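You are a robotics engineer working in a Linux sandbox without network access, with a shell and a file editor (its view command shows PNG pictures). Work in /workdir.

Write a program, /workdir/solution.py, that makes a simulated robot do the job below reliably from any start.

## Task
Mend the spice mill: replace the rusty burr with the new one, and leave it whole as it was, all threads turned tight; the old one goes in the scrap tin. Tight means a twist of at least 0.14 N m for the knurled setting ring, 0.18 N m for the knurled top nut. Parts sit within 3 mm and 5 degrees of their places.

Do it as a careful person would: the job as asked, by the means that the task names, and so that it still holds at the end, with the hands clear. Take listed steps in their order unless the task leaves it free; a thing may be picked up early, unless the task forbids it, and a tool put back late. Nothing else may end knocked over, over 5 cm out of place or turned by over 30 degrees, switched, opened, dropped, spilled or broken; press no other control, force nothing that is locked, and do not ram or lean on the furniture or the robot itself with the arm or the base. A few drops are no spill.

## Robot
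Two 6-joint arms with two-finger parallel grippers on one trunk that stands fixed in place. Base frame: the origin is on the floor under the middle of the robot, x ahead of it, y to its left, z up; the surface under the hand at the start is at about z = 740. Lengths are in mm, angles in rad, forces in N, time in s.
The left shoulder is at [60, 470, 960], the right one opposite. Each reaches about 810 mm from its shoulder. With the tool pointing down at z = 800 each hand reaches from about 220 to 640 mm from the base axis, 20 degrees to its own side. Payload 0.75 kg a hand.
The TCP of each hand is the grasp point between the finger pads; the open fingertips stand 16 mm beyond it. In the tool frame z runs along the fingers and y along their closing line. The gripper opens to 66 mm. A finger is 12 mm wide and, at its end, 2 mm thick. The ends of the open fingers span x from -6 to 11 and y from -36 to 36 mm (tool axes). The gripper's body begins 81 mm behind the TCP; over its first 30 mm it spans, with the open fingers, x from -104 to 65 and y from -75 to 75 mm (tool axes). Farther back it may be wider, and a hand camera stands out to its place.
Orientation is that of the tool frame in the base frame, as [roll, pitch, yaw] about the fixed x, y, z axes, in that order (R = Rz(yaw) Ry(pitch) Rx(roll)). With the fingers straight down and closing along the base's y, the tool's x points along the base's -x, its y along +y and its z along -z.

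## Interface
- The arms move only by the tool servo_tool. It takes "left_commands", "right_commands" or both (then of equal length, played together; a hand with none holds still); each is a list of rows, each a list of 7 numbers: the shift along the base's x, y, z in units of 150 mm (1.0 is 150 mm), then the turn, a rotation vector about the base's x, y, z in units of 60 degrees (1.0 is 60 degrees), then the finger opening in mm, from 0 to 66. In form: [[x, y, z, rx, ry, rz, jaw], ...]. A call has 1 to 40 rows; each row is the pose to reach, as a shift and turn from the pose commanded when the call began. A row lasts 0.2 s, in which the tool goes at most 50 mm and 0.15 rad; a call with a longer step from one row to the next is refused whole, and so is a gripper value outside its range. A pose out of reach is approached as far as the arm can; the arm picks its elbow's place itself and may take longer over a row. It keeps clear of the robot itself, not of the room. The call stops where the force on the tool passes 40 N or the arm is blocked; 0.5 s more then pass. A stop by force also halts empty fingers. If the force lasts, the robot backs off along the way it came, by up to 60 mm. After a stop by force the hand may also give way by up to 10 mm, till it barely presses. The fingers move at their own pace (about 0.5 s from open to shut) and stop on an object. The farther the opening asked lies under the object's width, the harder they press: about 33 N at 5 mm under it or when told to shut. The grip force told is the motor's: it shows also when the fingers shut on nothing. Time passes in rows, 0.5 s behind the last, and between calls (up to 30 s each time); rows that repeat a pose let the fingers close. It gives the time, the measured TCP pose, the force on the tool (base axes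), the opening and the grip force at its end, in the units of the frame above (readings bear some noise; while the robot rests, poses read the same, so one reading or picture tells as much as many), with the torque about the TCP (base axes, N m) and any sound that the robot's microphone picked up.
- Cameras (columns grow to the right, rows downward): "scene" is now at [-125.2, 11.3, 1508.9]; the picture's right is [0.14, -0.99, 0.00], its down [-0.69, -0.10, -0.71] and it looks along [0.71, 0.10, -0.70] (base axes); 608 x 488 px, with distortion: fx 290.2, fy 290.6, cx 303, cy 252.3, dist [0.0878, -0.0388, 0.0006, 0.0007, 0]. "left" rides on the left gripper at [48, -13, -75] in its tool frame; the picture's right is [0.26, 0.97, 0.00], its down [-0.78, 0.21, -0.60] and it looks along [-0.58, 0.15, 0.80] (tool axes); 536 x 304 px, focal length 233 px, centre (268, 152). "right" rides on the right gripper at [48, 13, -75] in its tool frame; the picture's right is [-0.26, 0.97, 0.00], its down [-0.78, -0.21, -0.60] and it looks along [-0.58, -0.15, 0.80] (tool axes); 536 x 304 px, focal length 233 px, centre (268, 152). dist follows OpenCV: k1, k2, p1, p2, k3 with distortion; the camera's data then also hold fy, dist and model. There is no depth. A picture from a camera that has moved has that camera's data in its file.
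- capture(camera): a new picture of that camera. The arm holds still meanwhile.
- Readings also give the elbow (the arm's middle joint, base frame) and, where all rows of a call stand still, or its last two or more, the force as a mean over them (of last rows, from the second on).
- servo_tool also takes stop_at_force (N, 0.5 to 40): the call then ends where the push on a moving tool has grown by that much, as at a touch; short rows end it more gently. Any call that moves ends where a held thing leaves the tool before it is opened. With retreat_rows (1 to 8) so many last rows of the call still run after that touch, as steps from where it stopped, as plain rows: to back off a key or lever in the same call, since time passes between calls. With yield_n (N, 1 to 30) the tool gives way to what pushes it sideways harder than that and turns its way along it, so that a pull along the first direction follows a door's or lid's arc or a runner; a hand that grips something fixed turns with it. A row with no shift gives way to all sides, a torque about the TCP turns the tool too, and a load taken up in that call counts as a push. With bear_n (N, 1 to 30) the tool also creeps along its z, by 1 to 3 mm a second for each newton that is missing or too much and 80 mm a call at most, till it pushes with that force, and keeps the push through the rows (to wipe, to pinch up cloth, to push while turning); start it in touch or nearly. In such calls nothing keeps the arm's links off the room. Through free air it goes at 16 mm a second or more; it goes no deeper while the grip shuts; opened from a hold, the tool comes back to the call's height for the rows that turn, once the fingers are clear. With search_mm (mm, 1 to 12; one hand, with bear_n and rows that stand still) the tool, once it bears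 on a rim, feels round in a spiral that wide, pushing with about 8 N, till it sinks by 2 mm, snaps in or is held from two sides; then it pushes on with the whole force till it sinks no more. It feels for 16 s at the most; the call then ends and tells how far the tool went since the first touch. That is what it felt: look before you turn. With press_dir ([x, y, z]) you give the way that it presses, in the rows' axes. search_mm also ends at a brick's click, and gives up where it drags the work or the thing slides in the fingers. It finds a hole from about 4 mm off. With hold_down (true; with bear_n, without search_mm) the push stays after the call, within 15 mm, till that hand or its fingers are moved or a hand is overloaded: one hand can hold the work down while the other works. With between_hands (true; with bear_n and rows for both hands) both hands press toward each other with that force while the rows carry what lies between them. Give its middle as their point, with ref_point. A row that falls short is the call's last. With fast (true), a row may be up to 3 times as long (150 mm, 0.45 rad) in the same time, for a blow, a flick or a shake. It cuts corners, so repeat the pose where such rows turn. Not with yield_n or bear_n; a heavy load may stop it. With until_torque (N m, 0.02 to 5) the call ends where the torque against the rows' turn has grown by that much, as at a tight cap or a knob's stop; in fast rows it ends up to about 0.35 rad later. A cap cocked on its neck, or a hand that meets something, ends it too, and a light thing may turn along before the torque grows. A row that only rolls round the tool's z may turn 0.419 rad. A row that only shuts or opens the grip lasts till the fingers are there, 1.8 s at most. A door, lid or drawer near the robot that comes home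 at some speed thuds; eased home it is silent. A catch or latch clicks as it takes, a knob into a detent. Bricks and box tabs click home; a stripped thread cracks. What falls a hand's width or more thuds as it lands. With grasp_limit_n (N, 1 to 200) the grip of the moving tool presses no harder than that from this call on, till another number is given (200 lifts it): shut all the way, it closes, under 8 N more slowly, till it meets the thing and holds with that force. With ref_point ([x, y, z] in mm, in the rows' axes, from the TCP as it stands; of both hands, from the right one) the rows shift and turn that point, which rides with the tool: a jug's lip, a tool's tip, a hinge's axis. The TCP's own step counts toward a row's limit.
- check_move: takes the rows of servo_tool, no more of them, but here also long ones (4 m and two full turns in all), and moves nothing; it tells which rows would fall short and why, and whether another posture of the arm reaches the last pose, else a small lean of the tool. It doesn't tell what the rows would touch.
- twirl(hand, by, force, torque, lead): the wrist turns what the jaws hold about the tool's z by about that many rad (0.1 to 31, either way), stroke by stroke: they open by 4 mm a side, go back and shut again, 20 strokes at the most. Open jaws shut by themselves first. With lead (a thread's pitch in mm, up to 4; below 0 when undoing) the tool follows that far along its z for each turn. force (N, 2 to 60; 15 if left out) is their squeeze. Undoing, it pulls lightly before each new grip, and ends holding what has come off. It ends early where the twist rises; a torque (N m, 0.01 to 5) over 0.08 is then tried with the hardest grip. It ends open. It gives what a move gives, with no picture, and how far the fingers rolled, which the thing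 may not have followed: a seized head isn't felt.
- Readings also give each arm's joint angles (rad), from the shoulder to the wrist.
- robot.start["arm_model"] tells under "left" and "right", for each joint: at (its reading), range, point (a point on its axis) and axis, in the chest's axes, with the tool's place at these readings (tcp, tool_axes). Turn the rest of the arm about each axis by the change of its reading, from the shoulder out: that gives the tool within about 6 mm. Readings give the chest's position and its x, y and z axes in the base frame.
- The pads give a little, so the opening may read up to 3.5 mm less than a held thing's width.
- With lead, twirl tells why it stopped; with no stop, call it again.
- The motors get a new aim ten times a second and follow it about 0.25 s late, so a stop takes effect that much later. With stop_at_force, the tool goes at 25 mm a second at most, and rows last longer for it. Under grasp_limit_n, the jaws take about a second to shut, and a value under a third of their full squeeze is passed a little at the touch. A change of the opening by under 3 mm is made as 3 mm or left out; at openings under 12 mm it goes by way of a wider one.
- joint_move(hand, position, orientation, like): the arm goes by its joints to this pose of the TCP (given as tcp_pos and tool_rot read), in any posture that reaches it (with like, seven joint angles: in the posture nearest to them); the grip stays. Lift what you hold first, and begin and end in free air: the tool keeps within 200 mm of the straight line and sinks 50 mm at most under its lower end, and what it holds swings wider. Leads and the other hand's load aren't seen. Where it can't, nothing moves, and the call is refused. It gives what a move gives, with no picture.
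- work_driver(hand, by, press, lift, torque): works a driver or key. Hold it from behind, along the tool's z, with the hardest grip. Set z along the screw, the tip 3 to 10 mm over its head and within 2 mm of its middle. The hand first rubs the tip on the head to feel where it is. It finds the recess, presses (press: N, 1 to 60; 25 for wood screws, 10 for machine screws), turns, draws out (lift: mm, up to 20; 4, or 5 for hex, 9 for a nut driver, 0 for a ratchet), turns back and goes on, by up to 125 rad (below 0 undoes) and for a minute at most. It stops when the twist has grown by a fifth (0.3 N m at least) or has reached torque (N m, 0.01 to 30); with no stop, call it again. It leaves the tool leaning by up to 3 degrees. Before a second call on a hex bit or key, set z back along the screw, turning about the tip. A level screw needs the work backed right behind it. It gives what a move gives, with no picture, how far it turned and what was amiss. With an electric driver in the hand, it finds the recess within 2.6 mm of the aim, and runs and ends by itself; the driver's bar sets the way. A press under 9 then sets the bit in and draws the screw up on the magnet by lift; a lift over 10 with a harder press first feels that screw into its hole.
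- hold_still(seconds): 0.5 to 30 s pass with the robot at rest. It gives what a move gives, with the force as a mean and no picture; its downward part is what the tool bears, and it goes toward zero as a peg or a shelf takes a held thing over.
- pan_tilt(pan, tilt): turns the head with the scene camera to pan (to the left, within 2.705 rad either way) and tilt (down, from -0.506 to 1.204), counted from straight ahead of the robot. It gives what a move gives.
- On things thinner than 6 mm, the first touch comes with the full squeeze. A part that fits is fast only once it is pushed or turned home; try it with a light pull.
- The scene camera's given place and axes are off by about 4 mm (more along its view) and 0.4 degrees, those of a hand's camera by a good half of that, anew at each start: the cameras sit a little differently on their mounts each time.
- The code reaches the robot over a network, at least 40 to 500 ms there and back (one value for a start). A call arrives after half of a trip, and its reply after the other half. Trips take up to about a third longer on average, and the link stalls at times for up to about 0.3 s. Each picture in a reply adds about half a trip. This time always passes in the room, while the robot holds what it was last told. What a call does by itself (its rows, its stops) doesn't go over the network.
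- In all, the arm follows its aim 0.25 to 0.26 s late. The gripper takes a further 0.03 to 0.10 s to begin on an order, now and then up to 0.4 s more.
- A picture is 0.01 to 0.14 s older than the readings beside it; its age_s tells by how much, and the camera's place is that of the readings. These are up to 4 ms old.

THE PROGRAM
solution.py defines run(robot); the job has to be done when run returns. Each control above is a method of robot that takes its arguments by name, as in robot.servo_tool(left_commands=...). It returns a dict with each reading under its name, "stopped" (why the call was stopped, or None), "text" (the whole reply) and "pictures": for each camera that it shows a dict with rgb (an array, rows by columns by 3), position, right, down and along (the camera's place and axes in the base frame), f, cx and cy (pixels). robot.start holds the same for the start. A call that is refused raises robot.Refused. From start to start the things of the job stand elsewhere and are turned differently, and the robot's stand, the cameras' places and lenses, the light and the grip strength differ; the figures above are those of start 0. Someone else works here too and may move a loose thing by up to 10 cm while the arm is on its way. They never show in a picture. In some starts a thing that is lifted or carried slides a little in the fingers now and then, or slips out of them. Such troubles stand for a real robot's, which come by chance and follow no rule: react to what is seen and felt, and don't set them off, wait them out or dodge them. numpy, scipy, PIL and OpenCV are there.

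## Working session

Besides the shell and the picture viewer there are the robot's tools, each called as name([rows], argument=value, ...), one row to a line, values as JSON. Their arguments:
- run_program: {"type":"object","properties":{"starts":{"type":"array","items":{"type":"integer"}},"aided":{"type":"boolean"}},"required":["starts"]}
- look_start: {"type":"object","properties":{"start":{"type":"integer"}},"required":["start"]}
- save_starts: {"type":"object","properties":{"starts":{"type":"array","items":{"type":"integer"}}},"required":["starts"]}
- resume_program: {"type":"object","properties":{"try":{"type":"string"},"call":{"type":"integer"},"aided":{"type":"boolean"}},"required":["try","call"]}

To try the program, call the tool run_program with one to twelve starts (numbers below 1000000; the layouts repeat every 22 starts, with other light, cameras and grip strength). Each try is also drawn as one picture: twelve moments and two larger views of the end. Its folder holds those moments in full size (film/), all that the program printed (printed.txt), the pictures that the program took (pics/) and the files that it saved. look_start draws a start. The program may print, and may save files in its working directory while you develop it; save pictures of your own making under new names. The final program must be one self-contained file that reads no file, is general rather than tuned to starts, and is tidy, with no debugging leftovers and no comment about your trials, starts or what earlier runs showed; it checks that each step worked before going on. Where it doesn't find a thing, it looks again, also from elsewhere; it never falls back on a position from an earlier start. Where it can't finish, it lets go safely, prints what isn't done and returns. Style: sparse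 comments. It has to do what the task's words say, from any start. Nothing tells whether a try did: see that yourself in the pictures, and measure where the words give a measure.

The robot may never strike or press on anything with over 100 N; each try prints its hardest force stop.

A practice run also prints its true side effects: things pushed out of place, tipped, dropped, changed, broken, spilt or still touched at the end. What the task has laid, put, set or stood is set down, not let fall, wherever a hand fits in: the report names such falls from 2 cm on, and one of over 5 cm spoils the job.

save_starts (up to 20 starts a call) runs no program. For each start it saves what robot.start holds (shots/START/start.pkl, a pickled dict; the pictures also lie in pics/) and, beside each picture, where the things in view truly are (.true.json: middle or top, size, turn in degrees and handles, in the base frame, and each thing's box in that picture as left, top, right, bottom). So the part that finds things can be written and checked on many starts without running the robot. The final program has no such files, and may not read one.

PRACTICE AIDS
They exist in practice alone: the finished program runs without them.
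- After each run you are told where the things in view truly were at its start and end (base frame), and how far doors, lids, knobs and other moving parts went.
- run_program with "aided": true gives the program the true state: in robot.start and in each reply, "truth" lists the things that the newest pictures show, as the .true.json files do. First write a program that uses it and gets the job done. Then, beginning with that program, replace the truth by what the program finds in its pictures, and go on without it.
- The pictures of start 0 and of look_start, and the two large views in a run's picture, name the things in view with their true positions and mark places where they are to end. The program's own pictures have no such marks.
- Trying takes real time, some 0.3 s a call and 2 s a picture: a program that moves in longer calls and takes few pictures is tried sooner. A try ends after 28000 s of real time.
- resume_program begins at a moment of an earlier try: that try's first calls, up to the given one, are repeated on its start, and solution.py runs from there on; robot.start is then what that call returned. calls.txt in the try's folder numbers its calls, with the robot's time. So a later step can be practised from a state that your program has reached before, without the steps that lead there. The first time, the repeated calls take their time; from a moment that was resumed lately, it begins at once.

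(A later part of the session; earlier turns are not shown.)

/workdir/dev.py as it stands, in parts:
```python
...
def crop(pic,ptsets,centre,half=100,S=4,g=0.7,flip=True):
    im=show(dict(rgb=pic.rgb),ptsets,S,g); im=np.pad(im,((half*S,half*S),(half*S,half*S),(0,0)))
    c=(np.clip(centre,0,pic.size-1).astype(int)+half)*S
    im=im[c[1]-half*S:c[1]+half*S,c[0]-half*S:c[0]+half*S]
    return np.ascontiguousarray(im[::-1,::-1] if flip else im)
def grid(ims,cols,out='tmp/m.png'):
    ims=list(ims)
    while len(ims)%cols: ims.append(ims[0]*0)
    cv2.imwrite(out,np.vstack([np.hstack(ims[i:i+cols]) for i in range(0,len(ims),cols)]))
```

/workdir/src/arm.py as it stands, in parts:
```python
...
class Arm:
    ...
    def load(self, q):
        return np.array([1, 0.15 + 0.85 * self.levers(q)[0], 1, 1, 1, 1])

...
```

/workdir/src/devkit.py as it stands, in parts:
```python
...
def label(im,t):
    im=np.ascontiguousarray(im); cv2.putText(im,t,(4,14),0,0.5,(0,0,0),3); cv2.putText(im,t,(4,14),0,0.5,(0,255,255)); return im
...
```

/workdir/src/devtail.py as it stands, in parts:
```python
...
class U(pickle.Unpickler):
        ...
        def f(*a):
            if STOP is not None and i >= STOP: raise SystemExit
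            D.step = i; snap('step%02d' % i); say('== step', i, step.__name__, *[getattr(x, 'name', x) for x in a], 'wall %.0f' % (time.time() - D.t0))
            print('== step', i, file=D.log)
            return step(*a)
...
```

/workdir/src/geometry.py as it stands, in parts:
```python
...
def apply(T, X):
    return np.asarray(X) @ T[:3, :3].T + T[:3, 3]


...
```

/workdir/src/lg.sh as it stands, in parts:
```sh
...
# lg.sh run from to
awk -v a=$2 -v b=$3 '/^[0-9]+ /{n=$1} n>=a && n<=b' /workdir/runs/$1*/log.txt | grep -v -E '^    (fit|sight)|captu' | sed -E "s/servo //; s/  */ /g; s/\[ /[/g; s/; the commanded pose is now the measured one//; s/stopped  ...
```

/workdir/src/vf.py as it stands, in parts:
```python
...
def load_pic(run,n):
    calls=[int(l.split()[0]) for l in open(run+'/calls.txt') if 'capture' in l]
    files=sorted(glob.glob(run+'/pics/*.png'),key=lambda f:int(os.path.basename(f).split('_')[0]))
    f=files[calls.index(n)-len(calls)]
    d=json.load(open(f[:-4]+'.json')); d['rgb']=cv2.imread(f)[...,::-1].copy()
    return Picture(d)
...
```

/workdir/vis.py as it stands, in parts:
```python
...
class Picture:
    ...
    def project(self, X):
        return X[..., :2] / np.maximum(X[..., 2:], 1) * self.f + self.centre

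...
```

```bash
cd /workdir; cat src/vision.py; cat src/devkit.py src/vf.py src/vp.py
```

```text
from geometry import *


def tone(rgb):
    """Log brightness and two log colour ratios, whose steps hardly depend on the light."""
    f = np.log(np.asarray(rgb, np.float32) + 20)
    return f @ np.float32([[.3, 2.5, 0], [.5, -2.5, 1.5], [.2, 0, -1.5]])


WOOD, GREEN, CREAM, BRASS, STEEL, BLACK, RUST, TAN, RED, SLATE, UNKNOWN = range(11)
TONES = tone([(115, 78, 58), (36, 54, 43), (165, 155, 135), (130, 100, 40), (150, 148, 143),
              (16, 15, 15), (68, 36, 28), (185, 155, 105), (160, 35, 32), (36, 35, 35), (0, 0, 0)]) * (0.85, 0.5, 0.55)


class Shape:
    """Turned profiles, as x offset and points (r, z, material from there on), and boxes."""

    def __init__(self, profiles=(), boxes=()):
        bands = [(*a[:2], *b[:2], x, a[2]) for x, points in profiles for a, b in zip(points, points[1:])]
        self.bands = np.array(bands, float).reshape(-1, 6)
        self.boxes = np.array(boxes, float).reshape(-1, 7)

    def cast(self, eye, rays):
        depths, materials = [np.full((1, len(rays)), np.inf)], [[UNKNOWN]]
        with np.errstate(all='ignore'):
            r0, z0, r1, z1, x, m = self.bands.T[:, :, None]
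            dr, dz, ox, oy = r1 - r0, z1 - z0, eye[0] - x, eye[1]
            u, v, w = rays.T
            k0, k1 = r0 * dz + dr * (eye[2] - z0), dr * w
            a = dz ** 2 * (u * u + v * v) - k1 ** 2
            b = dz ** 2 * (ox * u + oy * v) - k0 * k1
            c = dz ** 2 * (ox * ox + oy * oy) - k0 ** 2
            root = np.sqrt(np.where(dz == 0, 0, b * b - a * c))
            for t in ((-b - root) / a, (-b + root) / a):
                r, z = np.hypot(ox + t * u, oy + t * v) - r0, eye[2] + t * w - z0
                along, off = r * dr + z * dz, r * dz - z * dr
                hit = (along >= 0) & (along <= dr ** 2 + dz ** 2) & (abs(off) < 1e-3) & (t > 0)
                depths.append(np.where(hit, t, np.inf))
                materials.append(m[:, 0])
            lo = (self.boxes[:, None, 0:6:2] - eye) / rays
            hi = (self.boxes[:, None, 1:6:2] - eye) / rays
            near, far = np.minimum(lo, hi).max(2), np.maximum(lo, hi).min(2)
            depths.append(np.where((near < far) & (near > 0), near, np.inf))
            materials.append(self.boxes[:, 6])
        depths = np.vstack(depths)
        return depths.min(0), np.concatenate(materials)[depths.argmin(0)].astype(int)

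    def edges(self, eye, step):
        """Points and tangents of all creases, and of the silhouette as seen from eye."""
        points, tangents = [], []

        def line(a, b):
            n = int(norm(b - a) / step + 0.6)
            points.append(a + (np.arange(n)[:, None] + 0.5) / max(n, 1) * (b - a))
            tangents.append(np.tile(unit(b - a), (n, 1)))

        for r, z, x in sorted({(r, z, b[4]) for b in self.bands for r, z in (b[:2], b[2:4]) if r > 0}):
            t = np.linspace(0, 2 * np.pi, int(2 * np.pi * r / step) + 4, endpoint=False)
            points.append(np.c_[x + r * np.cos(t), r * np.sin(t), z + 0 * t])
            tangents.append(np.c_[-np.sin(t), np.cos(t), 0 * t])
        for r0, z0, r1, z1, x, _ in self.bands[self.bands[:, 1] != self.bands[:, 3]]:
            c = (r0 + (r1 - r0) * (eye[2] - z0) / (z1 - z0)) / max(np.hypot(eye[0] - x, eye[1]), 1e-6)
            if abs(c) < 1:
                for t in np.arctan2(eye[1], eye[0] - x) + np.arccos(c) * np.array([-1, 1]):
                    line(*(np.array([x + r * np.cos(t), r * np.sin(t), z]) for r, z in ((r0, z0), (r1, z1))))
        for box in self.boxes:
            corners = np.array([(x, y, z) for x in box[0:2] for y in box[2:4] for z in box[4:6]])
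            for i, bit in np.ndindex(8, 3):
                if not i >> bit & 1:
                    line(corners[i], corners[i | 1 << bit])
        return np.vstack(points), np.vstack(tangents)


def placed(model, T):
    """A model is a list of shapes with their poses."""
    return [(shape, T @ at) for shape, at in model]


class Picture:
    def __init__(self, data):
        self.rgb, self.f, self.centre = data['rgb'], data['f'], np.array([data['cx'], data['cy']])
        self.size = np.array(self.rgb.shape[1::-1])
        self.camera = framed(data['position'], [data['right'], data['down'], data['along']])
        self.hidden = np.zeros(self.rgb.shape[:2], np.uint8)
        if 'dist' in data:
            lens, ideal = (np.array([[self.f, 0, data['cx']], [0, fy, data['cy']], [0, 0, 1]])
                           for fy in (data.get('fy', self.f), self.f))
            self.rgb = cv2.undistort(self.rgb, lens, np.array(data['dist']), None, ideal)
        self.tones = tone(cv2.GaussianBlur(self.rgb.astype(np.float32), (0, 0), 0.7))

    def project(self, X):
        return X[..., :2] / np.maximum(X[..., 2:], 1) * self.f + self.centre

    def rays(self, uv):
        return unit(np.c_[(uv - self.centre) / self.f, np.ones(len(uv))])

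    def sample(self, uv):
        return cv2.remap(self.tones, np.float32(uv), None, cv2.INTER_LINEAR, borderMode=cv2.BORDER_REPLICATE)

    def clear(self, uv):
        ij = np.clip(np.round(uv), 0, self.size - 1).astype(int)
        return np.all((uv > 2) & (uv < self.size - 3), -1) & (self.hidden[ij[..., 1], ij[..., 0]] == 0)


def cast(things, rays):
    depth, material = np.full(len(rays), np.inf), np.full(len(rays), WOOD)
    for shape, T in things:
        d, m = shape.cast(inv(T)[:3, 3], rays @ T[:3, :3])
        material = np.where(d < depth, m, material)
        depth = np.minimum(d, depth)
    return depth, material


def outline(pic, model, T, others, spacing=3, masked=True):
    """Visible points of the model (at T in the camera's frame) where two materials meet in the picture."""
    step = max(1.0, norm(apply(T, model[-1][1][:3, 3])) * spacing / pic.f)
    edges = [(at, *shape.edges(inv(T @ at)[:3, 3], step)) for shape, at in model]
    X = np.vstack([apply(at, points) for at, points, _ in edges])
    ahead = np.vstack([apply(at, points + 0.1 * tangents) for at, points, tangents in edges])
    uv = pic.project(apply(T, X))
    normal = unit(pic.project(apply(T, ahead)) - uv)[:, ::-1] * (1, -1)
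    keep = (apply(T, X)[:, 2] > 20) & (pic.clear(uv) if masked else True)
    things = placed(model, T) + list(others)
    X, uv, normal = X[keep], uv[keep], normal[keep]
    (da, a), (db, b) = (cast(things, pic.rays(uv + side * normal)) for side in (-0.15, 0.15))
    keep = (a != b) & (a != UNKNOWN) & (b != UNKNOWN) & (np.minimum(da, db) > norm(apply(T, X), axis=1) - 5)
    X, uv, normal, a, b = X[keep], uv[keep], normal[keep], a[keep], b[keep]
    far_a, far_b = (cast(things, pic.rays(uv + side * normal))[1] for side in (-1.5, 1.5))
    keep = (a == far_a) & (b == far_b) & (norm(TONES[b] - TONES[a], axis=1) > 0.25)
    return X[keep], uv[keep], normal[keep], TONES[b[keep]] - TONES[a[keep]]


def find_edges(pic, uv, normal, contrast, reach):
    """Offsets along the normals to the best steps of the expected kind, and which of them are real."""
    s = np.arange(-reach - 1.5, reach + 2, 0.5)
    probe = uv[:, None] + s[:, None] * normal[:, None]
    profile = np.einsum('nsc,nc->ns', pic.sample(probe), unit(contrast))
    slope = (profile[:, 4:] - profile[:, :-4]) / norm(contrast, axis=1)[:, None]
    s = s[2:-2]
    peak = (slope[:, 1:-1] >= slope[:, :-2]) & (slope[:, 1:-1] > slope[:, 2:]) & pic.clear(probe[:, 3:-3])
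    score = np.where(peak, np.minimum(slope[:, 1:-1], 0.6), 0) * np.exp(-0.7 * (s[1:-1] / reach) ** 2)
    i, k = np.arange(len(uv)), score.argmax(1) + 1
    left, top, right = slope[i, k - 1], slope[i, k], slope[i, k + 1]
    shift = s[k] + 0.25 * (right - left) / np.maximum(2 * top - left - right, 1e-6)
    return shift, (score.max(1) > 0) & (top > 0.12)


def likeness(step, contrast):
    """How well steps of tone match the expected ones, from about -0.3 to 1."""
    size = norm(contrast, axis=-1)
    along = (step * contrast).sum(-1) / size ** 2
    astray = norm(step - along[..., None] * contrast, axis=-1) / size
    return np.clip(2 * along - astray, -0.3, 1)


@dataclass
class Fit:
    pose: np.ndarray
    info: np.ndarray
    count: int
    share: float
    likeness: float


def refine(pic, model, T, spread, others=(), reaches=(6, 4, 3, 2)):
    """Fits the model's pose to the picture's edges; spread is the covariance of a twist of T."""
    x, prior = np.zeros(6), inv(spread)
    for reach in reaches:
        now = T @ twist(x)
        X, uv, normal, contrast = outline(pic, model, now, others)
        if len(X) < 10:
            return None
        shift, real = find_edges(pic, uv, normal, contrast, reach)
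        Y = apply(now, X)
        pull = np.c_[normal, -(normal * Y[:, :2]).sum(1) / Y[:, 2]] * pic.f / Y[:, 2:] @ now[:3, :3]
        J, step = np.c_[pull, np.cross(X, pull)], np.zeros(6)
        for scale in (reach, reach / 2, reach / 3, reach / 4):
            weight = real / (1 + ((shift - J @ step) / max(scale, 0.8)) ** 2) ** 2
            info = J.T @ (weight[:, None] * J)
            step = np.linalg.solve(info + prior, J.T @ (weight * shift) - prior @ x)
        x = untwist(twist(x) @ twist(step))
    sides = pic.sample(uv[:, None] + ((J @ step)[:, None] + (-1.5, 1.5))[..., None] * normal[:, None])
    share = np.mean(real & (abs(shift - J @ step) < 1.2))
    return Fit(T @ twist(x), info, len(X), share, likeness(sides[:, 1] - sides[:, 0], contrast).mean())


def scan(pic, model, T, radius, yaws=(0,), others=()):
    """The best few poses of the model within radius of T, shifted and turned on the table (base frame)."""
    view = inv(pic.camera)
    distance = norm(T[:3, 3] - pic.camera[:3, 3])
    step, tile = 2.2 * distance / pic.f, min(0.4 * distance, 2 * radius)
    count = int(np.ceil(2 * radius / tile - 0.01))
    centres, inner = (np.arange(count) - (count - 1) / 2) * tile, np.arange(-tile / 2, tile / 2 + step / 2, step)
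    shifts = np.array([(dx, dy, 0) for dx in inner for dy in inner])
    found = []
    for cx, cy, yaw in ((cx, cy, yaw) for cx in centres for cy in centres for yaw in yaws):
        centre = turned(moved(T, cx, cy), (0, 0, yaw), T[:3, 3] + (cx, cy, 0))
        X, _, normal, contrast = outline(pic, model, view @ centre, others, masked=False)
        if len(X) < 10:
            continue
        some = np.linspace(0, len(X) - 1, min(len(X), 150)).astype(int)
        uv = pic.project(apply(view, apply(centre, X[some]) + shifts[:, None]))
        scores = likeness(pic.sample(uv + 1.8 * normal[some]) - pic.sample(uv - 1.8 * normal[some]), contrast[some])
        clear = pic.clear(uv)
        scores = (scores * clear).sum(1) / (clear.sum(1) + 0.25 * len(some))
        found.append((scores.max(), moved(centre, *shifts[scores.argmax()])))
    return [T for _, T in sorted(found, key=lambda entry: -entry[0])[:3]]


def best_of(fits):
    return max(filter(None, fits), key=lambda fit: fit.likeness, default=None)


def best_fit(pic, model, T, spread, radius, swing, others=(), reaches=(6, 4, 3, 2)):
    """Searches within radius of T (base frame) and turned by up to swing; the turn is then searched again on the spot."""
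    def yaws(step):
        return np.linspace(-swing, swing, 2 * int(swing / step + 0.6) + 1) * (swing > 0.4 * step)

    fit = best_of(refine(pic, model, inv(pic.camera) @ start, spread, others, reaches)
                  for start in scan(pic, model, T, radius, yaws(0.3), others))
    if fit and swing > 0.1:
        spot = fit.pose @ upright(0, 0, 0, yaw_of(T) - yaw_of(pic.camera @ fit.pose))
        other = best_of(refine(pic, model, spot @ upright(0, 0, 0, yaw), spread, others, (3,)) for yaw in yaws(0.08))
        fit = best_of((fit, other and refine(pic, model, other.pose, spread, others, reaches)))
    return fit


def bare_table(pic, cell=5):
    """Points of the table in front of the robot, and how far each is from anything that is not bare wood."""
    x, y = np.meshgrid(np.arange(270, 800, cell), np.arange(-400, 700, cell))
    points = np.dstack([x, y, TABLE + 0 * x]).astype(float)
    uv = pic.project(apply(inv(pic.camera), points))
    odd = (pic.sample(uv) - np.median(pic.sample(uv), (0, 1))) * (0.35, 1, 1)
    bare = cv2.medianBlur(np.uint8((norm(odd, axis=-1) < 0.3) & pic.clear(uv)), 3)
    return points.reshape(-1, 3), cell * cv2.distanceTransform(bare, cv2.DIST_L2, 5).ravel()
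import sys,glob,json,pickle,time
sys.path.insert(0,'/workdir/src')
from things import *
np.set_printoptions(precision=2,suppress=True,linewidth=180)
def show(rgb,ptsets=(),S=3,g=0.7):
    im=cv2.resize((255*(rgb[...,::-1]/255.)**g).astype(np.uint8),None,fx=S,fy=S,interpolation=cv2.INTER_CUBIC)
    cols=[(0,255,0),(255,0,255),(255,255,0),(0,0,255),(0,255,255),(255,128,0)]
    for i,P in enumerate(ptsets):
        for u in P:
            if np.all(np.abs(u)<5000): cv2.circle(im,(int((u[0]+.5)*S),int((u[1]+.5)*S)),1,cols[i%6],-1)
    return im
def crop(pic,ptsets,centre,half=100,S=4,g=0.7,flip=True):
    im=show(pic.rgb,ptsets,S,g); im=np.pad(im,((half*S,half*S),(half*S,half*S),(0,0)))
    c=(np.clip(centre,0,pic.size-1).astype(int)+half)*S
    im=im[c[1]-half*S:c[1]+half*S,c[0]-half*S:c[0]+half*S]
    return np.ascontiguousarray(im[::-1,::-1] if flip else im)
def grid(ims,cols,out='/workdir/tmp/m.png'):
    ims=list(ims); h=max(i.shape[0] for i in ims); w=max(i.shape[1] for i in ims)
    ims=[np.pad(i,((0,h-i.shape[0]),(0,w-i.shape[1]),(0,0))) for i in ims]
    while len(ims)%cols: ims.append(ims[0]*0)
    cv2.imwrite(out,np.vstack([np.hstack(ims[i:i+cols]) for i in range(0,len(ims),cols)]))
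def label(im,t):
    im=np.ascontiguousarray(im); cv2.putText(im,t,(4,14),0,0.5,(0,0,0),3); cv2.putText(im,t,(4,14),0,0.5,(0,255,255)); return im
def truth0(s):
    T={}
    for c in ['scene','left','right']:
        for th in json.load(open(f'/workdir/shots/{s%22}/pics/000_{c}.true.json'))['things']: T[th['name']]=th
    return T
import sys,os
from devkit import *
def load_pic(run,n):
    calls=[int(l.split()[0]) for l in open(run+'/calls.txt') if 'capture' in l]
    files=sorted(glob.glob(run+'/pics/*.png'),key=lambda f:int(os.path.basename(f).split('_')[0]))
    f=files[calls.index(n)-len(calls)]
    d=json.load(open(f[:-4]+'.json')); d['rgb']=cv2.imread(f)[...,::-1].copy()
    return Picture(d)
def shp(b,x):
    s=Shape(); s.bands,s.boxes=b,x; return s
if __name__=='__main__':
    run=glob.glob('/workdir/runs/%s*'%sys.argv[1])[0]; lo,hi=int(sys.argv[2]),int(sys.argv[3]); half=int(sys.argv[4]) if len(sys.argv)>4 else 100
    ims=[]
    for n,cam,fit,model,others in pickle.load(open(run+'/fits.pkl','rb')):
        if not lo<=n<=hi: continue
        pic=load_pic(run,n); model=[(shp(b,x),at) for b,x,at in model]; others=[(shp(b,x),at) for b,x,at in others]
        if fit:
            uv=outline(pic,model,fit[0],others)[1]
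            ims.append(label(crop(pic,[uv],uv.mean(0) if len(uv) else pic.centre,half,max(1,int(round(200/half))),flip=False),'%d %.2f'%(n,fit[1])))
        else: ims.append(label(crop(pic,[],pic.centre,half,max(1,int(round(200/half))),flip=False),'%d none'%n))
    grid(ims,min(4,len(ims)))
from vf import *
run=glob.glob('/workdir/runs/%s*'%sys.argv[1])[0]
ims=[]
for n in map(int,sys.argv[2:]):
    p=load_pic(run,n)
    ims.append(label(np.ascontiguousarray(show(p.rgb,S=2)[::-1,::-1][:, 200:880] if p.size[0]==536 else show(p.rgb,S=2)[300:908,270:950]),str(n)))
grid(ims,min(3,len(ims)))
```

```bash
cd /workdir/runs; cut -c1-200 027_start28/out.txt | sed 's/ tilt 0.0//g'
```

```text
#0 0s == step 0 overview wall 0
#3 8s scene mill [510.2 182.0 740.0] yaw -134.0 TRUE#3 [501.0, 172.0] foot 740.0 yaw -133.0 tilt 0
#4 8s scene tray [489.2 -83.7 740.0] yaw 26.1 
#5 8s scene scrap tin [664.5 -123.7 740.0] yaw -89.0 TRUE#5 [655.0, -135.0] foot 0 yaw -90.0 tilt None
#5 8s == step 1 find_spare wall 50
#24 58s located tray [486.0 -86.2 740.0] yaw 25.7 TRUE#24 [481.0, -91.0] foot 740.0 yaw -63.0 tilt 0
#30 66s located new burr [485.9 -86.2 744.0] yaw 25.7 TRUE#30 [481.0, -91.0] foot 744.0 yaw -63.0 tilt 0
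#37 80s touch right error 0.0 F [-2.1 -1.6  7.7] lag 11.8
#37 80s    mount [-0.32  2.31  2.78] was [-0.32  2.31  2.79]
#40 88s == step 2 measure_mill wall 122
#58 137s located mill [505.7 184.2 740.0] yaw -132.0 TRUE#58 [501.0, 172.0] foot 740.0 yaw -133.0 tilt 0
#59 137s spot rusty burr [380.0 95.0 740.0] yaw -49.5
#66 152s touch left error -1.6 F [-2.   0.7  8.9] lag 14.4
#66 152s    mount [0.37 2.83 5.64] was [0.4  3.67 4.49]
#67 155s == step 3 take_off top nut wall 233
#72 163s located mill [505.7 184.2 740.0] yaw -132.0 TRUE#72 [501.0, 172.0] foot 740.0 yaw -133.0 tilt 0
#126 291s loose True
#129 294s spot top nut [345.0 320.0 740.0] yaw -176.9
#132 303s grip top nut shift [2.35 0.04 0.56] turn [ 0.24  1.32 -0.  ] now [344.8 319.4 759.6] yaw 27.3 tilt 1.9 TRUE#132 [345.0, 312.0] foot 760.0 yaw 8.0 tilt 0
#137 312s located top nut [344.5 320.2 740.0] yaw 27.3 TRUE#137 [345.0, 313.0] foot 740.0 yaw 9.0 tilt 0
#137 312s == step 4 take_off crank wall 496
#143 323s located mill [505.2 183.8 740.0] yaw -131.6 TRUE#143 [501.0, 172.0] foot 740.0 yaw -133.0 tilt 0
#152 338s spot crank [443.9 356.6 740.0] yaw -106.2
#155 344s grip crank shift [-0.7   0.34 -0.33] turn [0.14 0.66 0.84] now [446.1 357.6 760.6] yaw -105.4 tilt 1.0 TRUE#155 [459.0, 388.0] foot 749.0 yaw -106.0 tilt 9
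#161 354s located crank [444.6 357.6 740.0] yaw -105.8 TRUE#161 [458.0, 386.0] foot 740.0 yaw -107.0 tilt 0
#161 354s == step 5 take_off setting ring wall 548
#167 364s located mill [505.3 183.5 740.0] yaw -131.7 TRUE#167 [501.0, 172.0] foot 740.0 yaw -133.0 tilt 0
#199 437s loose True
#202 441s spot setting ring [330.0 225.0 740.0] yaw 168.9
#205 450s grip setting ring shift [2.79 0.35 1.1 ] turn [ 0.08 -0.71  0.  ] now [328.6 225.5 758.4] yaw 12.9 tilt 0.8 TRUE#205 [325.0, 218.0] foot 758.0 yaw -172.0 tilt 1
#210 459s located setting ring [329.9 224.7 740.0] yaw 12.8 TRUE#210 [327.0, 218.0] foot 740.0 yaw -173.0 tilt 0
#210 459s == step 6 take_off hopper wall 693
#216 470s located mill [505.1 183.5 740.0] yaw -131.8 TRUE#216 [501.0, 172.0] foot 740.0 yaw -133.0 tilt 0
#228 491s spot hopper [585.0 335.0 740.0] yaw -110.5
#231 497s grip hopper shift [ 1.03  0.18 -0.47] turn [-0.33  0.28 -0.01] now [585.3 335.2 757.5] yaw -108.9 tilt 0.4 TRUE#231 [586.0, 322.0] foot 757.0 yaw -110.0 tilt 0
#236 505s located hopper [586.2 335.6 740.0] yaw -109.8 TRUE#236 [587.0, 322.0] foot 740.0 yaw -111.0 tilt 0
#236 505s == step 7 take_off rusty burr wall 748
#242 516s located mill [505.4 183.4 740.0] yaw -131.8 TRUE#242 [501.0, 172.0] foot 740.0 yaw -133.0 tilt 0
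#252 536s spot rusty burr [370.0 110.0 740.0] yaw -143.5
#256 542s grip rusty burr shift [-0.65  0.3   1.14] turn [-0.06  0.28  0.  ] now [370.6 108.7 757.8] yaw -148.0 tilt 0.4 TRUE#256 [363.0, 100.0] foot 758.0 yaw -150.0 tilt 0
#261 550s located rusty burr [370.5 107.7 740.0] yaw -148.1 TRUE#261 [363.0, 100.0] foot 740.0 yaw -150.0 tilt 0
#261 550s == step 8 scrap wall 802
#264 557s scene scrap tin [664.4 -123.7 740.0] yaw -89.0 TRUE#264 [655.0, -135.0] foot 0 yaw -90.0 tilt None
#271 573s located scrap tin [662.0 -128.5 740.0] yaw -91.1 TRUE#271 [655.0, -135.0] foot 740.0 yaw -90.0 tilt 0
#276 582s located rusty burr [369.2 108.4 740.0] yaw -148.1 TRUE#276 [363.0, 100.0] foot 740.0 yaw -150.0 tilt 0
#286 602s grip rusty burr shift [-0.18 -0.56 -0.62] turn [ 0.13  0.32 -0.  ] now [661.0 -132.1 759.1] yaw -179.8 tilt 0.9 TRUE#286 [656.0, -135.0] foot 757.0 yaw -180.0 tilt 0
#291 610s located rusty burr [666.1 -128.8 744.0] yaw -179.8 TRUE#291 [660.0, -132.0] foot 744.0 yaw -173.0 tilt 0
#293 612s located scrap tin [661.4 -129.0 740.0] yaw -91.6 TRUE#293 [655.0, -135.0] foot 740.0 yaw -90.0 tilt 0
#293 612s == step 9 fetch wall 876
#297 620s located tray [485.7 -85.8 740.0] yaw 25.4 TRUE#297 [482.0, -90.0] foot 740.0 yaw -64.0 tilt 0
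#301 626s located new burr [485.9 -85.6 744.0] yaw 25.7 TRUE#301 [482.0, -90.0] foot 744.0 yaw -64.0 tilt 0
#310 642s spot new burr [370.0 110.0 740.0] yaw -69.2
#314 649s grip new burr shift [ 0.02 -0.03  0.46] turn [-0.12  1.71  0.  ] now [367.7 110.3 756.0] yaw 46.0 tilt 2.0 TRUE#314 [362.0, 105.0] foot 756.0 yaw -47.0 tilt 0
#319 657s located new burr [367.5 110.5 740.0] yaw 46.2 TRUE#319 [363.0, 106.0] foot 740.0 yaw -47.0 tilt 0
#326 672s located mill [505.3 184.1 740.0] yaw -131.8 TRUE#326 [501.0, 172.0] foot 740.0 yaw -133.0 tilt 0
#326 672s == step 10 put_on new burr wall 941
#330 680s located new burr [369.2 114.0 740.0] yaw 46.2 TRUE#330 [363.0, 106.0] foot 740.0 yaw -47.0 tilt 0
#340 697s grip new burr shift [-0.04  0.27  0.44] turn [ 0.62  0.84 -0.  ] now [506.0 187.3 937.5] yaw 62.0 tilt 0.8 TRUE#340 [501.0, 175.0] foot 939.0 yaw -31.0 tilt 0
#340 697s held sight mill like 0.92 [505.3 184.2 740.0] yaw -131.8
#345 707s blocked at 159.1
#347 717s feel False height 69.4
#349 720s slid down new burr height error -1.3 F [-1.2  2.2  8. ]
#356 732s located mill [505.2 183.6 740.0] yaw -131.9 TRUE#356 [501.0, 172.0] foot 740.0 yaw -133.0 tilt 0
#356 732s measure new burr like 0.00 [0.0 0.0 0.0] yaw 0.0 TRUE#356 [502.0, 171.0] foot 810.0 yaw -30.0 tilt 0
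#356 732s == step 11 put_on hopper wall 1018
#360 739s located hopper [586.2 336.0 740.0] yaw -109.2 TRUE#360 [587.0, 322.0] foot 740.0 yaw -111.0 tilt 0
#371 760s grip hopper shift [1.52 0.66 0.11] turn [-0.49  0.83  0.98] now [502.1 183.3 896.2] yaw -131.8 tilt 1.5 TRUE#371 [498.0, 171.0] foot 895.0 yaw -132.0 tilt 1
#371 760s held sight mill like 0.90 [505.5 183.5 740.0] yaw -131.9
#377 771s slid down hopper height error -0.1 F [1.1 0.5 9. ]
#385 783s located mill [504.7 183.7 740.0] yaw -130.6 TRUE#385 [501.0, 172.0] foot 740.0 yaw -133.0 tilt 0
#385 783s measure hopper like 0.70 [0.0 -0.0 82.3] yaw 0.7 tilt 0.1 TRUE#385 [500.0, 171.0] foot 822.0 yaw -131.0 tilt 0
#385 783s == step 12 put_on setting ring wall 1081
#391 794s located setting ring [329.1 226.0 740.0] yaw 12.8 TRUE#391 [327.0, 218.0] foot 740.0 yaw -173.0 tilt 0
#399 812s grip setting ring shift [-0.03  0.03  0.33] turn [-0.01  0.86 -0.  ] now [502.6 183.9 941.4] yaw 177.0 tilt 0.1 TRUE#399 [496.0, 173.0] foot 943.0 yaw -9.0 tilt 0
#399 812s held sight mill like 0.65 [504.8 183.4 740.0] yaw -130.6
#403 820s blocked at 159.7
#405 830s feel True height 141.7
#407 833s slid down setting ring height error -1.5 F [ 4.4 -2.2  8.4]
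#410 840s loose False
#428 888s tighten setting ring True (np.float64(0.07),)
#428 888s screwed setting ring left 0.5
#435 900s located mill [504.5 183.3 740.0] yaw -130.2 TRUE#435 [500.0, 172.0] foot 740.0 yaw -133.0 tilt 0
#435 900s measure setting ring like 0.57 [-0.1 -0.2 138.5] yaw 0.0 tilt 0.2 TRUE#435 [501.0, 171.0] foot 878.0 yaw -11.0 tilt 0
#435 900s == step 13 put_on crank wall 1267
#439 906s located crank [444.9 357.6 740.0] yaw -106.5 TRUE#439 [458.0, 386.0] foot 740.0 yaw -107.0 tilt 0
#446 920s grip crank shift [ 1.4   0.02 -0.66] turn [ 0.04  1.06 -0.12] now [501.3 180.4 942.6] yaw -129.2 tilt 1.1 TRUE#446 [523.0, 200.0] foot 942.0 yaw -131.0 tilt 1
#446 920s held sight mill like 0.91 [504.4 183.1 740.0] yaw -130.2
#449 926s blocked at 160.7
#451 933s feel True height 150.2
#453 936s slid down crank height error 0.3 F [ 1.5 -1.2  8.4]
#461 948s located mill [504.3 183.1 740.0] yaw -130.0 TRUE#461 [500.0, 172.0] foot 740.0 yaw -133.0 tilt 0
#461 948s measure crank like 0.68 [-0.7 0.5 153.6] yaw 0.6 tilt 0.9 TRUE#461 [529.0, 202.0] foot 880.0 yaw -132.0 tilt 8
#461 948s == step 14 put_on top nut wall 1334
#466 957s located top nut [344.6 320.3 740.0] yaw 27.3 TRUE#466 [345.0, 313.0] foot 740.0 yaw 9.0 tilt 0
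#474 975s grip top nut shift [-0.59  0.1  -0.15] turn [0.05 0.24 0.  ] now [503.9 184.4 941.8] yaw 175.9 tilt 1.1 TRUE#474 [499.0, 173.0] foot 943.0 yaw 159.0 tilt 0
#474 975s held sight mill like 0.60 [504.4 182.9 740.0] yaw -129.9
#478 983s slid down top nut height error 2.0 F [0.3 0.8 8.4]
#481 991s loose False
#530 1117s tighten top nut True (np.float64(0.061666666666666675),)
#530 1117s screwed top nut left 0.0
#538 1129s located mill [504.3 182.7 740.0] yaw -130.2 TRUE#538 [500.0, 172.0] foot 740.0 yaw -134.0 tilt 0
#538 1129s measure top nut like 0.60 [-0.2 -0.0 163.2] yaw 0.0 tilt 0.1 TRUE#538 [501.0, 171.0] foot 901.0 yaw 64.0 tilt 0
#538 1129s == step 15 straighten wall 1651
#544 1139s located mill [504.3 182.7 740.0] yaw -130.2 TRUE#544 [500.0, 172.0] foot 740.0 yaw -134.0 tilt 0
#544 1139s measure crank like 0.82 [-0.0 0.2 150.2] yaw -7.5 TRUE#544 [530.0, 198.0] foot 890.0 yaw -138.0 tilt 0
#555 1159s located mill [504.2 182.4 740.0] yaw -130.1 TRUE#555 [500.0, 172.0] foot 740.0 yaw -134.0 tilt 0
#555 1159s measure crank like 0.81 [-0.0 0.1 150.1] yaw 1.7 TRUE#555 [525.0, 203.0] foot 890.0 yaw -128.0 tilt 0
#560 1170s PRINT The mill is mended.
#560 1170s end, wall 1693
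```

```bash
cd /workdir/runs; ls 027_start28 | grep -v snap; cat 027_start28/printed.txt | tail -30; for s in 19 21 22 25 26 27 28; do echo "--- $s"; grep -E "measure (hopper|crank)|located mill" 027_start$s/out.txt | sed -E 's/ tilt [0-9.]+//g; s/ 740.0//g' | awk '/measure/{print prev; print} {prev=$0}' | cut -c1-150; done
```

```text
calls.txt
film
film.png
fits.pkl
log.txt
moves.pkl
out.txt
pics
printed.txt
solution.py
#560 1170s PRINT The mill is mended.
--- 19
#417 707s located mill [490.3 164.1] yaw -77.7 TRUE#417 [485.0, 159.0] foot yaw -79.0
#417 707s measure hopper like 0.83 [0.0 0.2 81.9] yaw -0.0 TRUE#417 [485.0, 159.0] foot 822.0 yaw -79.0
#632 1108s located mill [489.2 162.1] yaw -82.0 TRUE#632 [483.0, 157.0] foot yaw -81.0
#632 1108s measure crank like 0.64 [0.1 -0.2 150.8] yaw -6.6 TRUE#632 [490.0, 197.0] foot 889.0 yaw -99.0
#723 1290s located mill [486.8 160.2] yaw -85.3 TRUE#723 [479.0, 154.0] foot yaw -86.0
#723 1290s measure crank like 0.78 [0.0 -0.2 149.9] yaw -6.3 TRUE#723 [483.0, 194.0] foot 890.0 yaw -95.0
#737 1310s located mill [486.7 160.2] yaw -85.3 TRUE#737 [479.0, 154.0] foot yaw -86.0
#737 1310s measure crank like 0.78 [0.0 -0.1 149.9] yaw 1.0 TRUE#737 [478.0, 194.0] foot 890.0 yaw -88.0
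--- 21
#392 659s located mill [456.0 85.7] yaw -112.8 TRUE#392 [461.0, 79.0] foot yaw -115.0
#392 659s measure hopper like 0.81 [0.0 0.3 81.9] yaw 0.4 TRUE#392 [462.0, 78.0] foot 822.0 yaw -113.0
#606 1041s located mill [459.1 87.3] yaw -116.7 TRUE#606 [466.0, 80.0] foot yaw -120.0
#606 1041s measure crank like 0.72 [-0.3 -0.3 152.5] yaw 1.1 TRUE#606 [487.0, 116.0] foot 879.0 yaw -120.0
#695 1233s located mill [458.3 86.8] yaw -117.0 TRUE#695 [466.0, 80.0] foot yaw -120.0
#695 1233s measure crank like 0.86 [-0.1 -0.0 150.0] yaw -5.8 TRUE#695 [489.0, 113.0] foot 890.0 yaw -126.0
#710 1254s located mill [458.4 87.0] yaw -116.9 TRUE#710 [466.0, 80.0] foot yaw -120.0
#710 1254s measure crank like 0.83 [-0.1 -0.1 149.9] yaw 0.1 TRUE#710 [485.0, 115.0] foot 890.0 yaw -119.0
--- 22
#544 839s located mill [514.8 249.9] yaw -151.5 TRUE#544 [511.0, 243.0] foot yaw -152.0
#544 839s measure hopper like 0.84 [-0.1 -0.1 82.3] yaw 0.2 TRUE#544 [512.0, 242.0] foot 822.0 yaw -152.0
#623 974s located mill [514.5 249.8] yaw -151.1 TRUE#623 [511.0, 243.0] foot yaw -152.0
#623 974s measure crank like 0.73 [0.0 -0.3 152.8] yaw 0.7 TRUE#623 [548.0, 262.0] foot 881.0 yaw -152.0
#702 1140s located mill [514.5 249.8] yaw -152.2 TRUE#702 [511.0, 243.0] foot yaw -152.0
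#702 1140s measure crank like 0.80 [0.1 -0.1 149.9] yaw -2.1 TRUE#702 [548.0, 259.0] foot 890.0 yaw -156.0
#713 1156s located mill [514.4 249.8] yaw -152.2 TRUE#713 [511.0, 243.0] foot yaw -152.0
#713 1156s measure crank like 0.78 [0.1 -0.1 149.8] yaw 0.2 TRUE#713 [547.0, 260.0] foot 890.0 yaw -153.0
--- 25
#393 666s located mill [460.5 108.8] yaw -108.4 TRUE#393 [456.0, 102.0] foot yaw -109.0
#393 666s measure hopper like 0.77 [0.0 0.2 81.8] yaw -0.4 TRUE#393 [456.0, 102.0] foot 822.0 yaw -110.0
#474 810s located mill [459.9 108.8] yaw -108.8 TRUE#474 [456.0, 102.0] foot yaw -109.0
#474 810s measure crank like 0.66 [-0.1 0.5 154.3] yaw 3.5 TRUE#474 [470.0, 141.0] foot 877.0 yaw -109.0
#554 967s located mill [456.7 107.4] yaw -110.5 TRUE#554 [450.0, 100.0] foot yaw -115.0
#554 967s measure crank like 0.80 [0.0 0.0 150.0] yaw -9.2 TRUE#554 [472.0, 134.0] foot 890.0 yaw -122.0
#568 988s located mill [456.9 107.6] yaw -110.5 TRUE#568 [450.0, 100.0] foot yaw -115.0
#568 988s measure crank like 0.62 [0.1 -0.1 149.9] yaw 1.3 TRUE#568 [465.0, 137.0] foot 890.0 yaw -111.0
--- 26
#395 788s located mill [500.6 123.1] yaw -136.1 TRUE#395 [499.0, 115.0] foot yaw -138.0
#395 788s measure hopper like 0.78 [-0.1 0.0 82.3] yaw 0.4 TRUE#395 [500.0, 114.0] foot 822.0 yaw -136.0
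#478 956s located mill [500.0 122.9] yaw -135.6 TRUE#478 [499.0, 115.0] foot yaw -138.0
#478 956s measure crank like 0.74 [-0.4 0.0 152.2] yaw 1.3 TRUE#478 [529.0, 143.0] foot 882.0 yaw -136.0
#563 1154s located mill [499.8 122.3] yaw -135.9 TRUE#563 [499.0, 115.0] foot yaw -138.0
#563 1154s measure crank like 0.83 [-0.1 -0.0 150.0] yaw -8.4 TRUE#563 [532.0, 138.0] foot 890.0 yaw -145.0
#578 1180s located mill [499.7 122.1] yaw -135.9 TRUE#578 [499.0, 115.0] foot yaw -138.0
#578 1180s measure crank like 0.84 [-0.1 -0.0 150.1] yaw 0.6 TRUE#578 [528.0, 143.0] foot 890.0 yaw -135.0
--- 27
#395 678s located mill [418.8 82.9] yaw -53.0 TRUE#395 [412.0, 86.0] foot yaw -54.0
#395 678s measure hopper like 0.80 [-0.0 0.1 81.9] yaw 0.3 TRUE#395 [412.0, 86.0] foot 822.0 yaw -53.0
#515 906s located mill [418.7 83.0] yaw -52.7 TRUE#515 [412.0, 86.0] foot yaw -54.0
#515 906s measure crank like 0.52 [-0.3 0.2 151.5] yaw -3.1 TRUE#515 [393.0, 122.0] foot 885.0 yaw -61.0
#600 1091s located mill [418.5 82.7] yaw -53.2 TRUE#600 [412.0, 85.0] foot yaw -54.0
#600 1091s measure crank like 0.84 [-0.0 0.0 150.0] yaw -7.4 TRUE#600 [392.0, 120.0] foot 890.0 yaw -61.0
#612 1111s located mill [418.6 82.7] yaw -53.2 TRUE#612 [412.0, 85.0] foot yaw -54.0
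#612 1111s measure crank like 0.75 [-0.1 -0.0 149.9] yaw -1.9 TRUE#612 [390.0, 119.0] foot 890.0 yaw -56.0
--- 28
#385 783s located mill [504.7 183.7] yaw -130.6 TRUE#385 [501.0, 172.0] foot yaw -133.0
#385 783s measure hopper like 0.70 [0.0 -0.0 82.3] yaw 0.7 TRUE#385 [500.0, 171.0] foot 822.0 yaw -131.0
#461 948s located mill [504.3 183.1] yaw -130.0 TRUE#461 [500.0, 172.0] foot yaw -133.0
#461 948s measure crank like 0.68 [-0.7 0.5 153.6] yaw 0.6 TRUE#461 [529.0, 202.0] foot 880.0 yaw -132.0
#544 1139s located mill [504.3 182.7] yaw -130.2 TRUE#544 [500.0, 172.0] foot yaw -134.0
#544 1139s measure crank like 0.82 [-0.0 0.2 150.2] yaw -7.5 TRUE#544 [530.0, 198.0] foot 890.0 yaw -138.0
#555 1159s located mill [504.2 182.4] yaw -130.1 TRUE#555 [500.0, 172.0] foot yaw -134.0
#555 1159s measure crank like 0.81 [-0.0 0.1 150.1] yaw 1.7 TRUE#555 [525.0, 203.0] foot 890.0 yaw -128.0
```

```bash
cd /workdir/src; grep -n capture ../runs/027_start28/calls.txt | sed -n '15,30p' | cut -c1-80 | tr '\n' ';'; python vf.py 027_start28 40 58 100
```

```text
44:44 107.2 s capture;46:46 111.9 s capture;48:48 116.5 s capture;51:51 122.0 s capture;54:54 127.2 s capture;56:56 132.7 s capture;58:58 137.3 s capture;59:59 138.6 s capture;69:69 158.7 s capture;72:72 163.6 s capture;129:129 294.4 s capture;132:132 304.0 s capture;137:137 312.2 s capture;140:140 318.6 s capture;143:143 323.4 s capture;152:152 338.8 s capture;
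```

View /workdir/tmp/m.png

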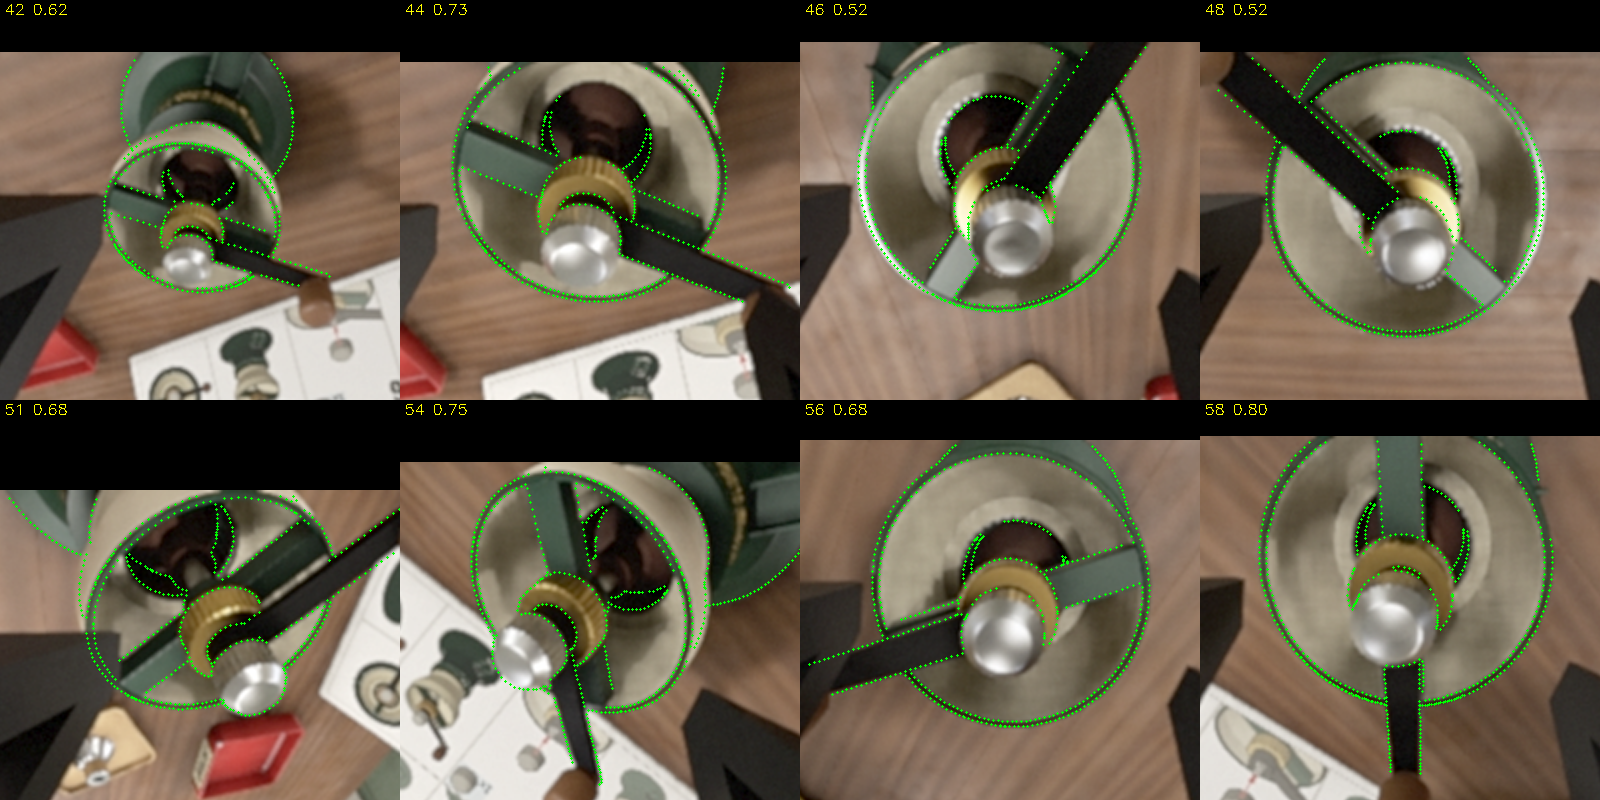

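```bash
cd /workdir/src; cat > _y1.py <<'E'
from vf import *
ims=[]
for s in (28,19,25,27,22,21):
    run=glob.glob('/workdir/runs/027_start%d'%s)[0]
    F=[f for f in pickle.load(open(run+'/fits.pkl','rb')) if len(f[3])==6 and f[2] and f[0]>10][:8]
    for k in (0,4,5):
        n,cam,fit,model,others=F[k]
        pic=load_pic(run,n)
        c=pic.project(apply(fit[0],(0,-40,35)))
        pts=pic.project(apply(fit[0],np.array([(0,-37,z) for z in (36,47,58)]+[(0,-66,0)])))
        ims.append(label(crop(pic,[pts],c,45,4,g=0.55),'%d %d'%(s,n)))
grid(ims,6)
E
python _y1.py
```

```text
(no output)
```

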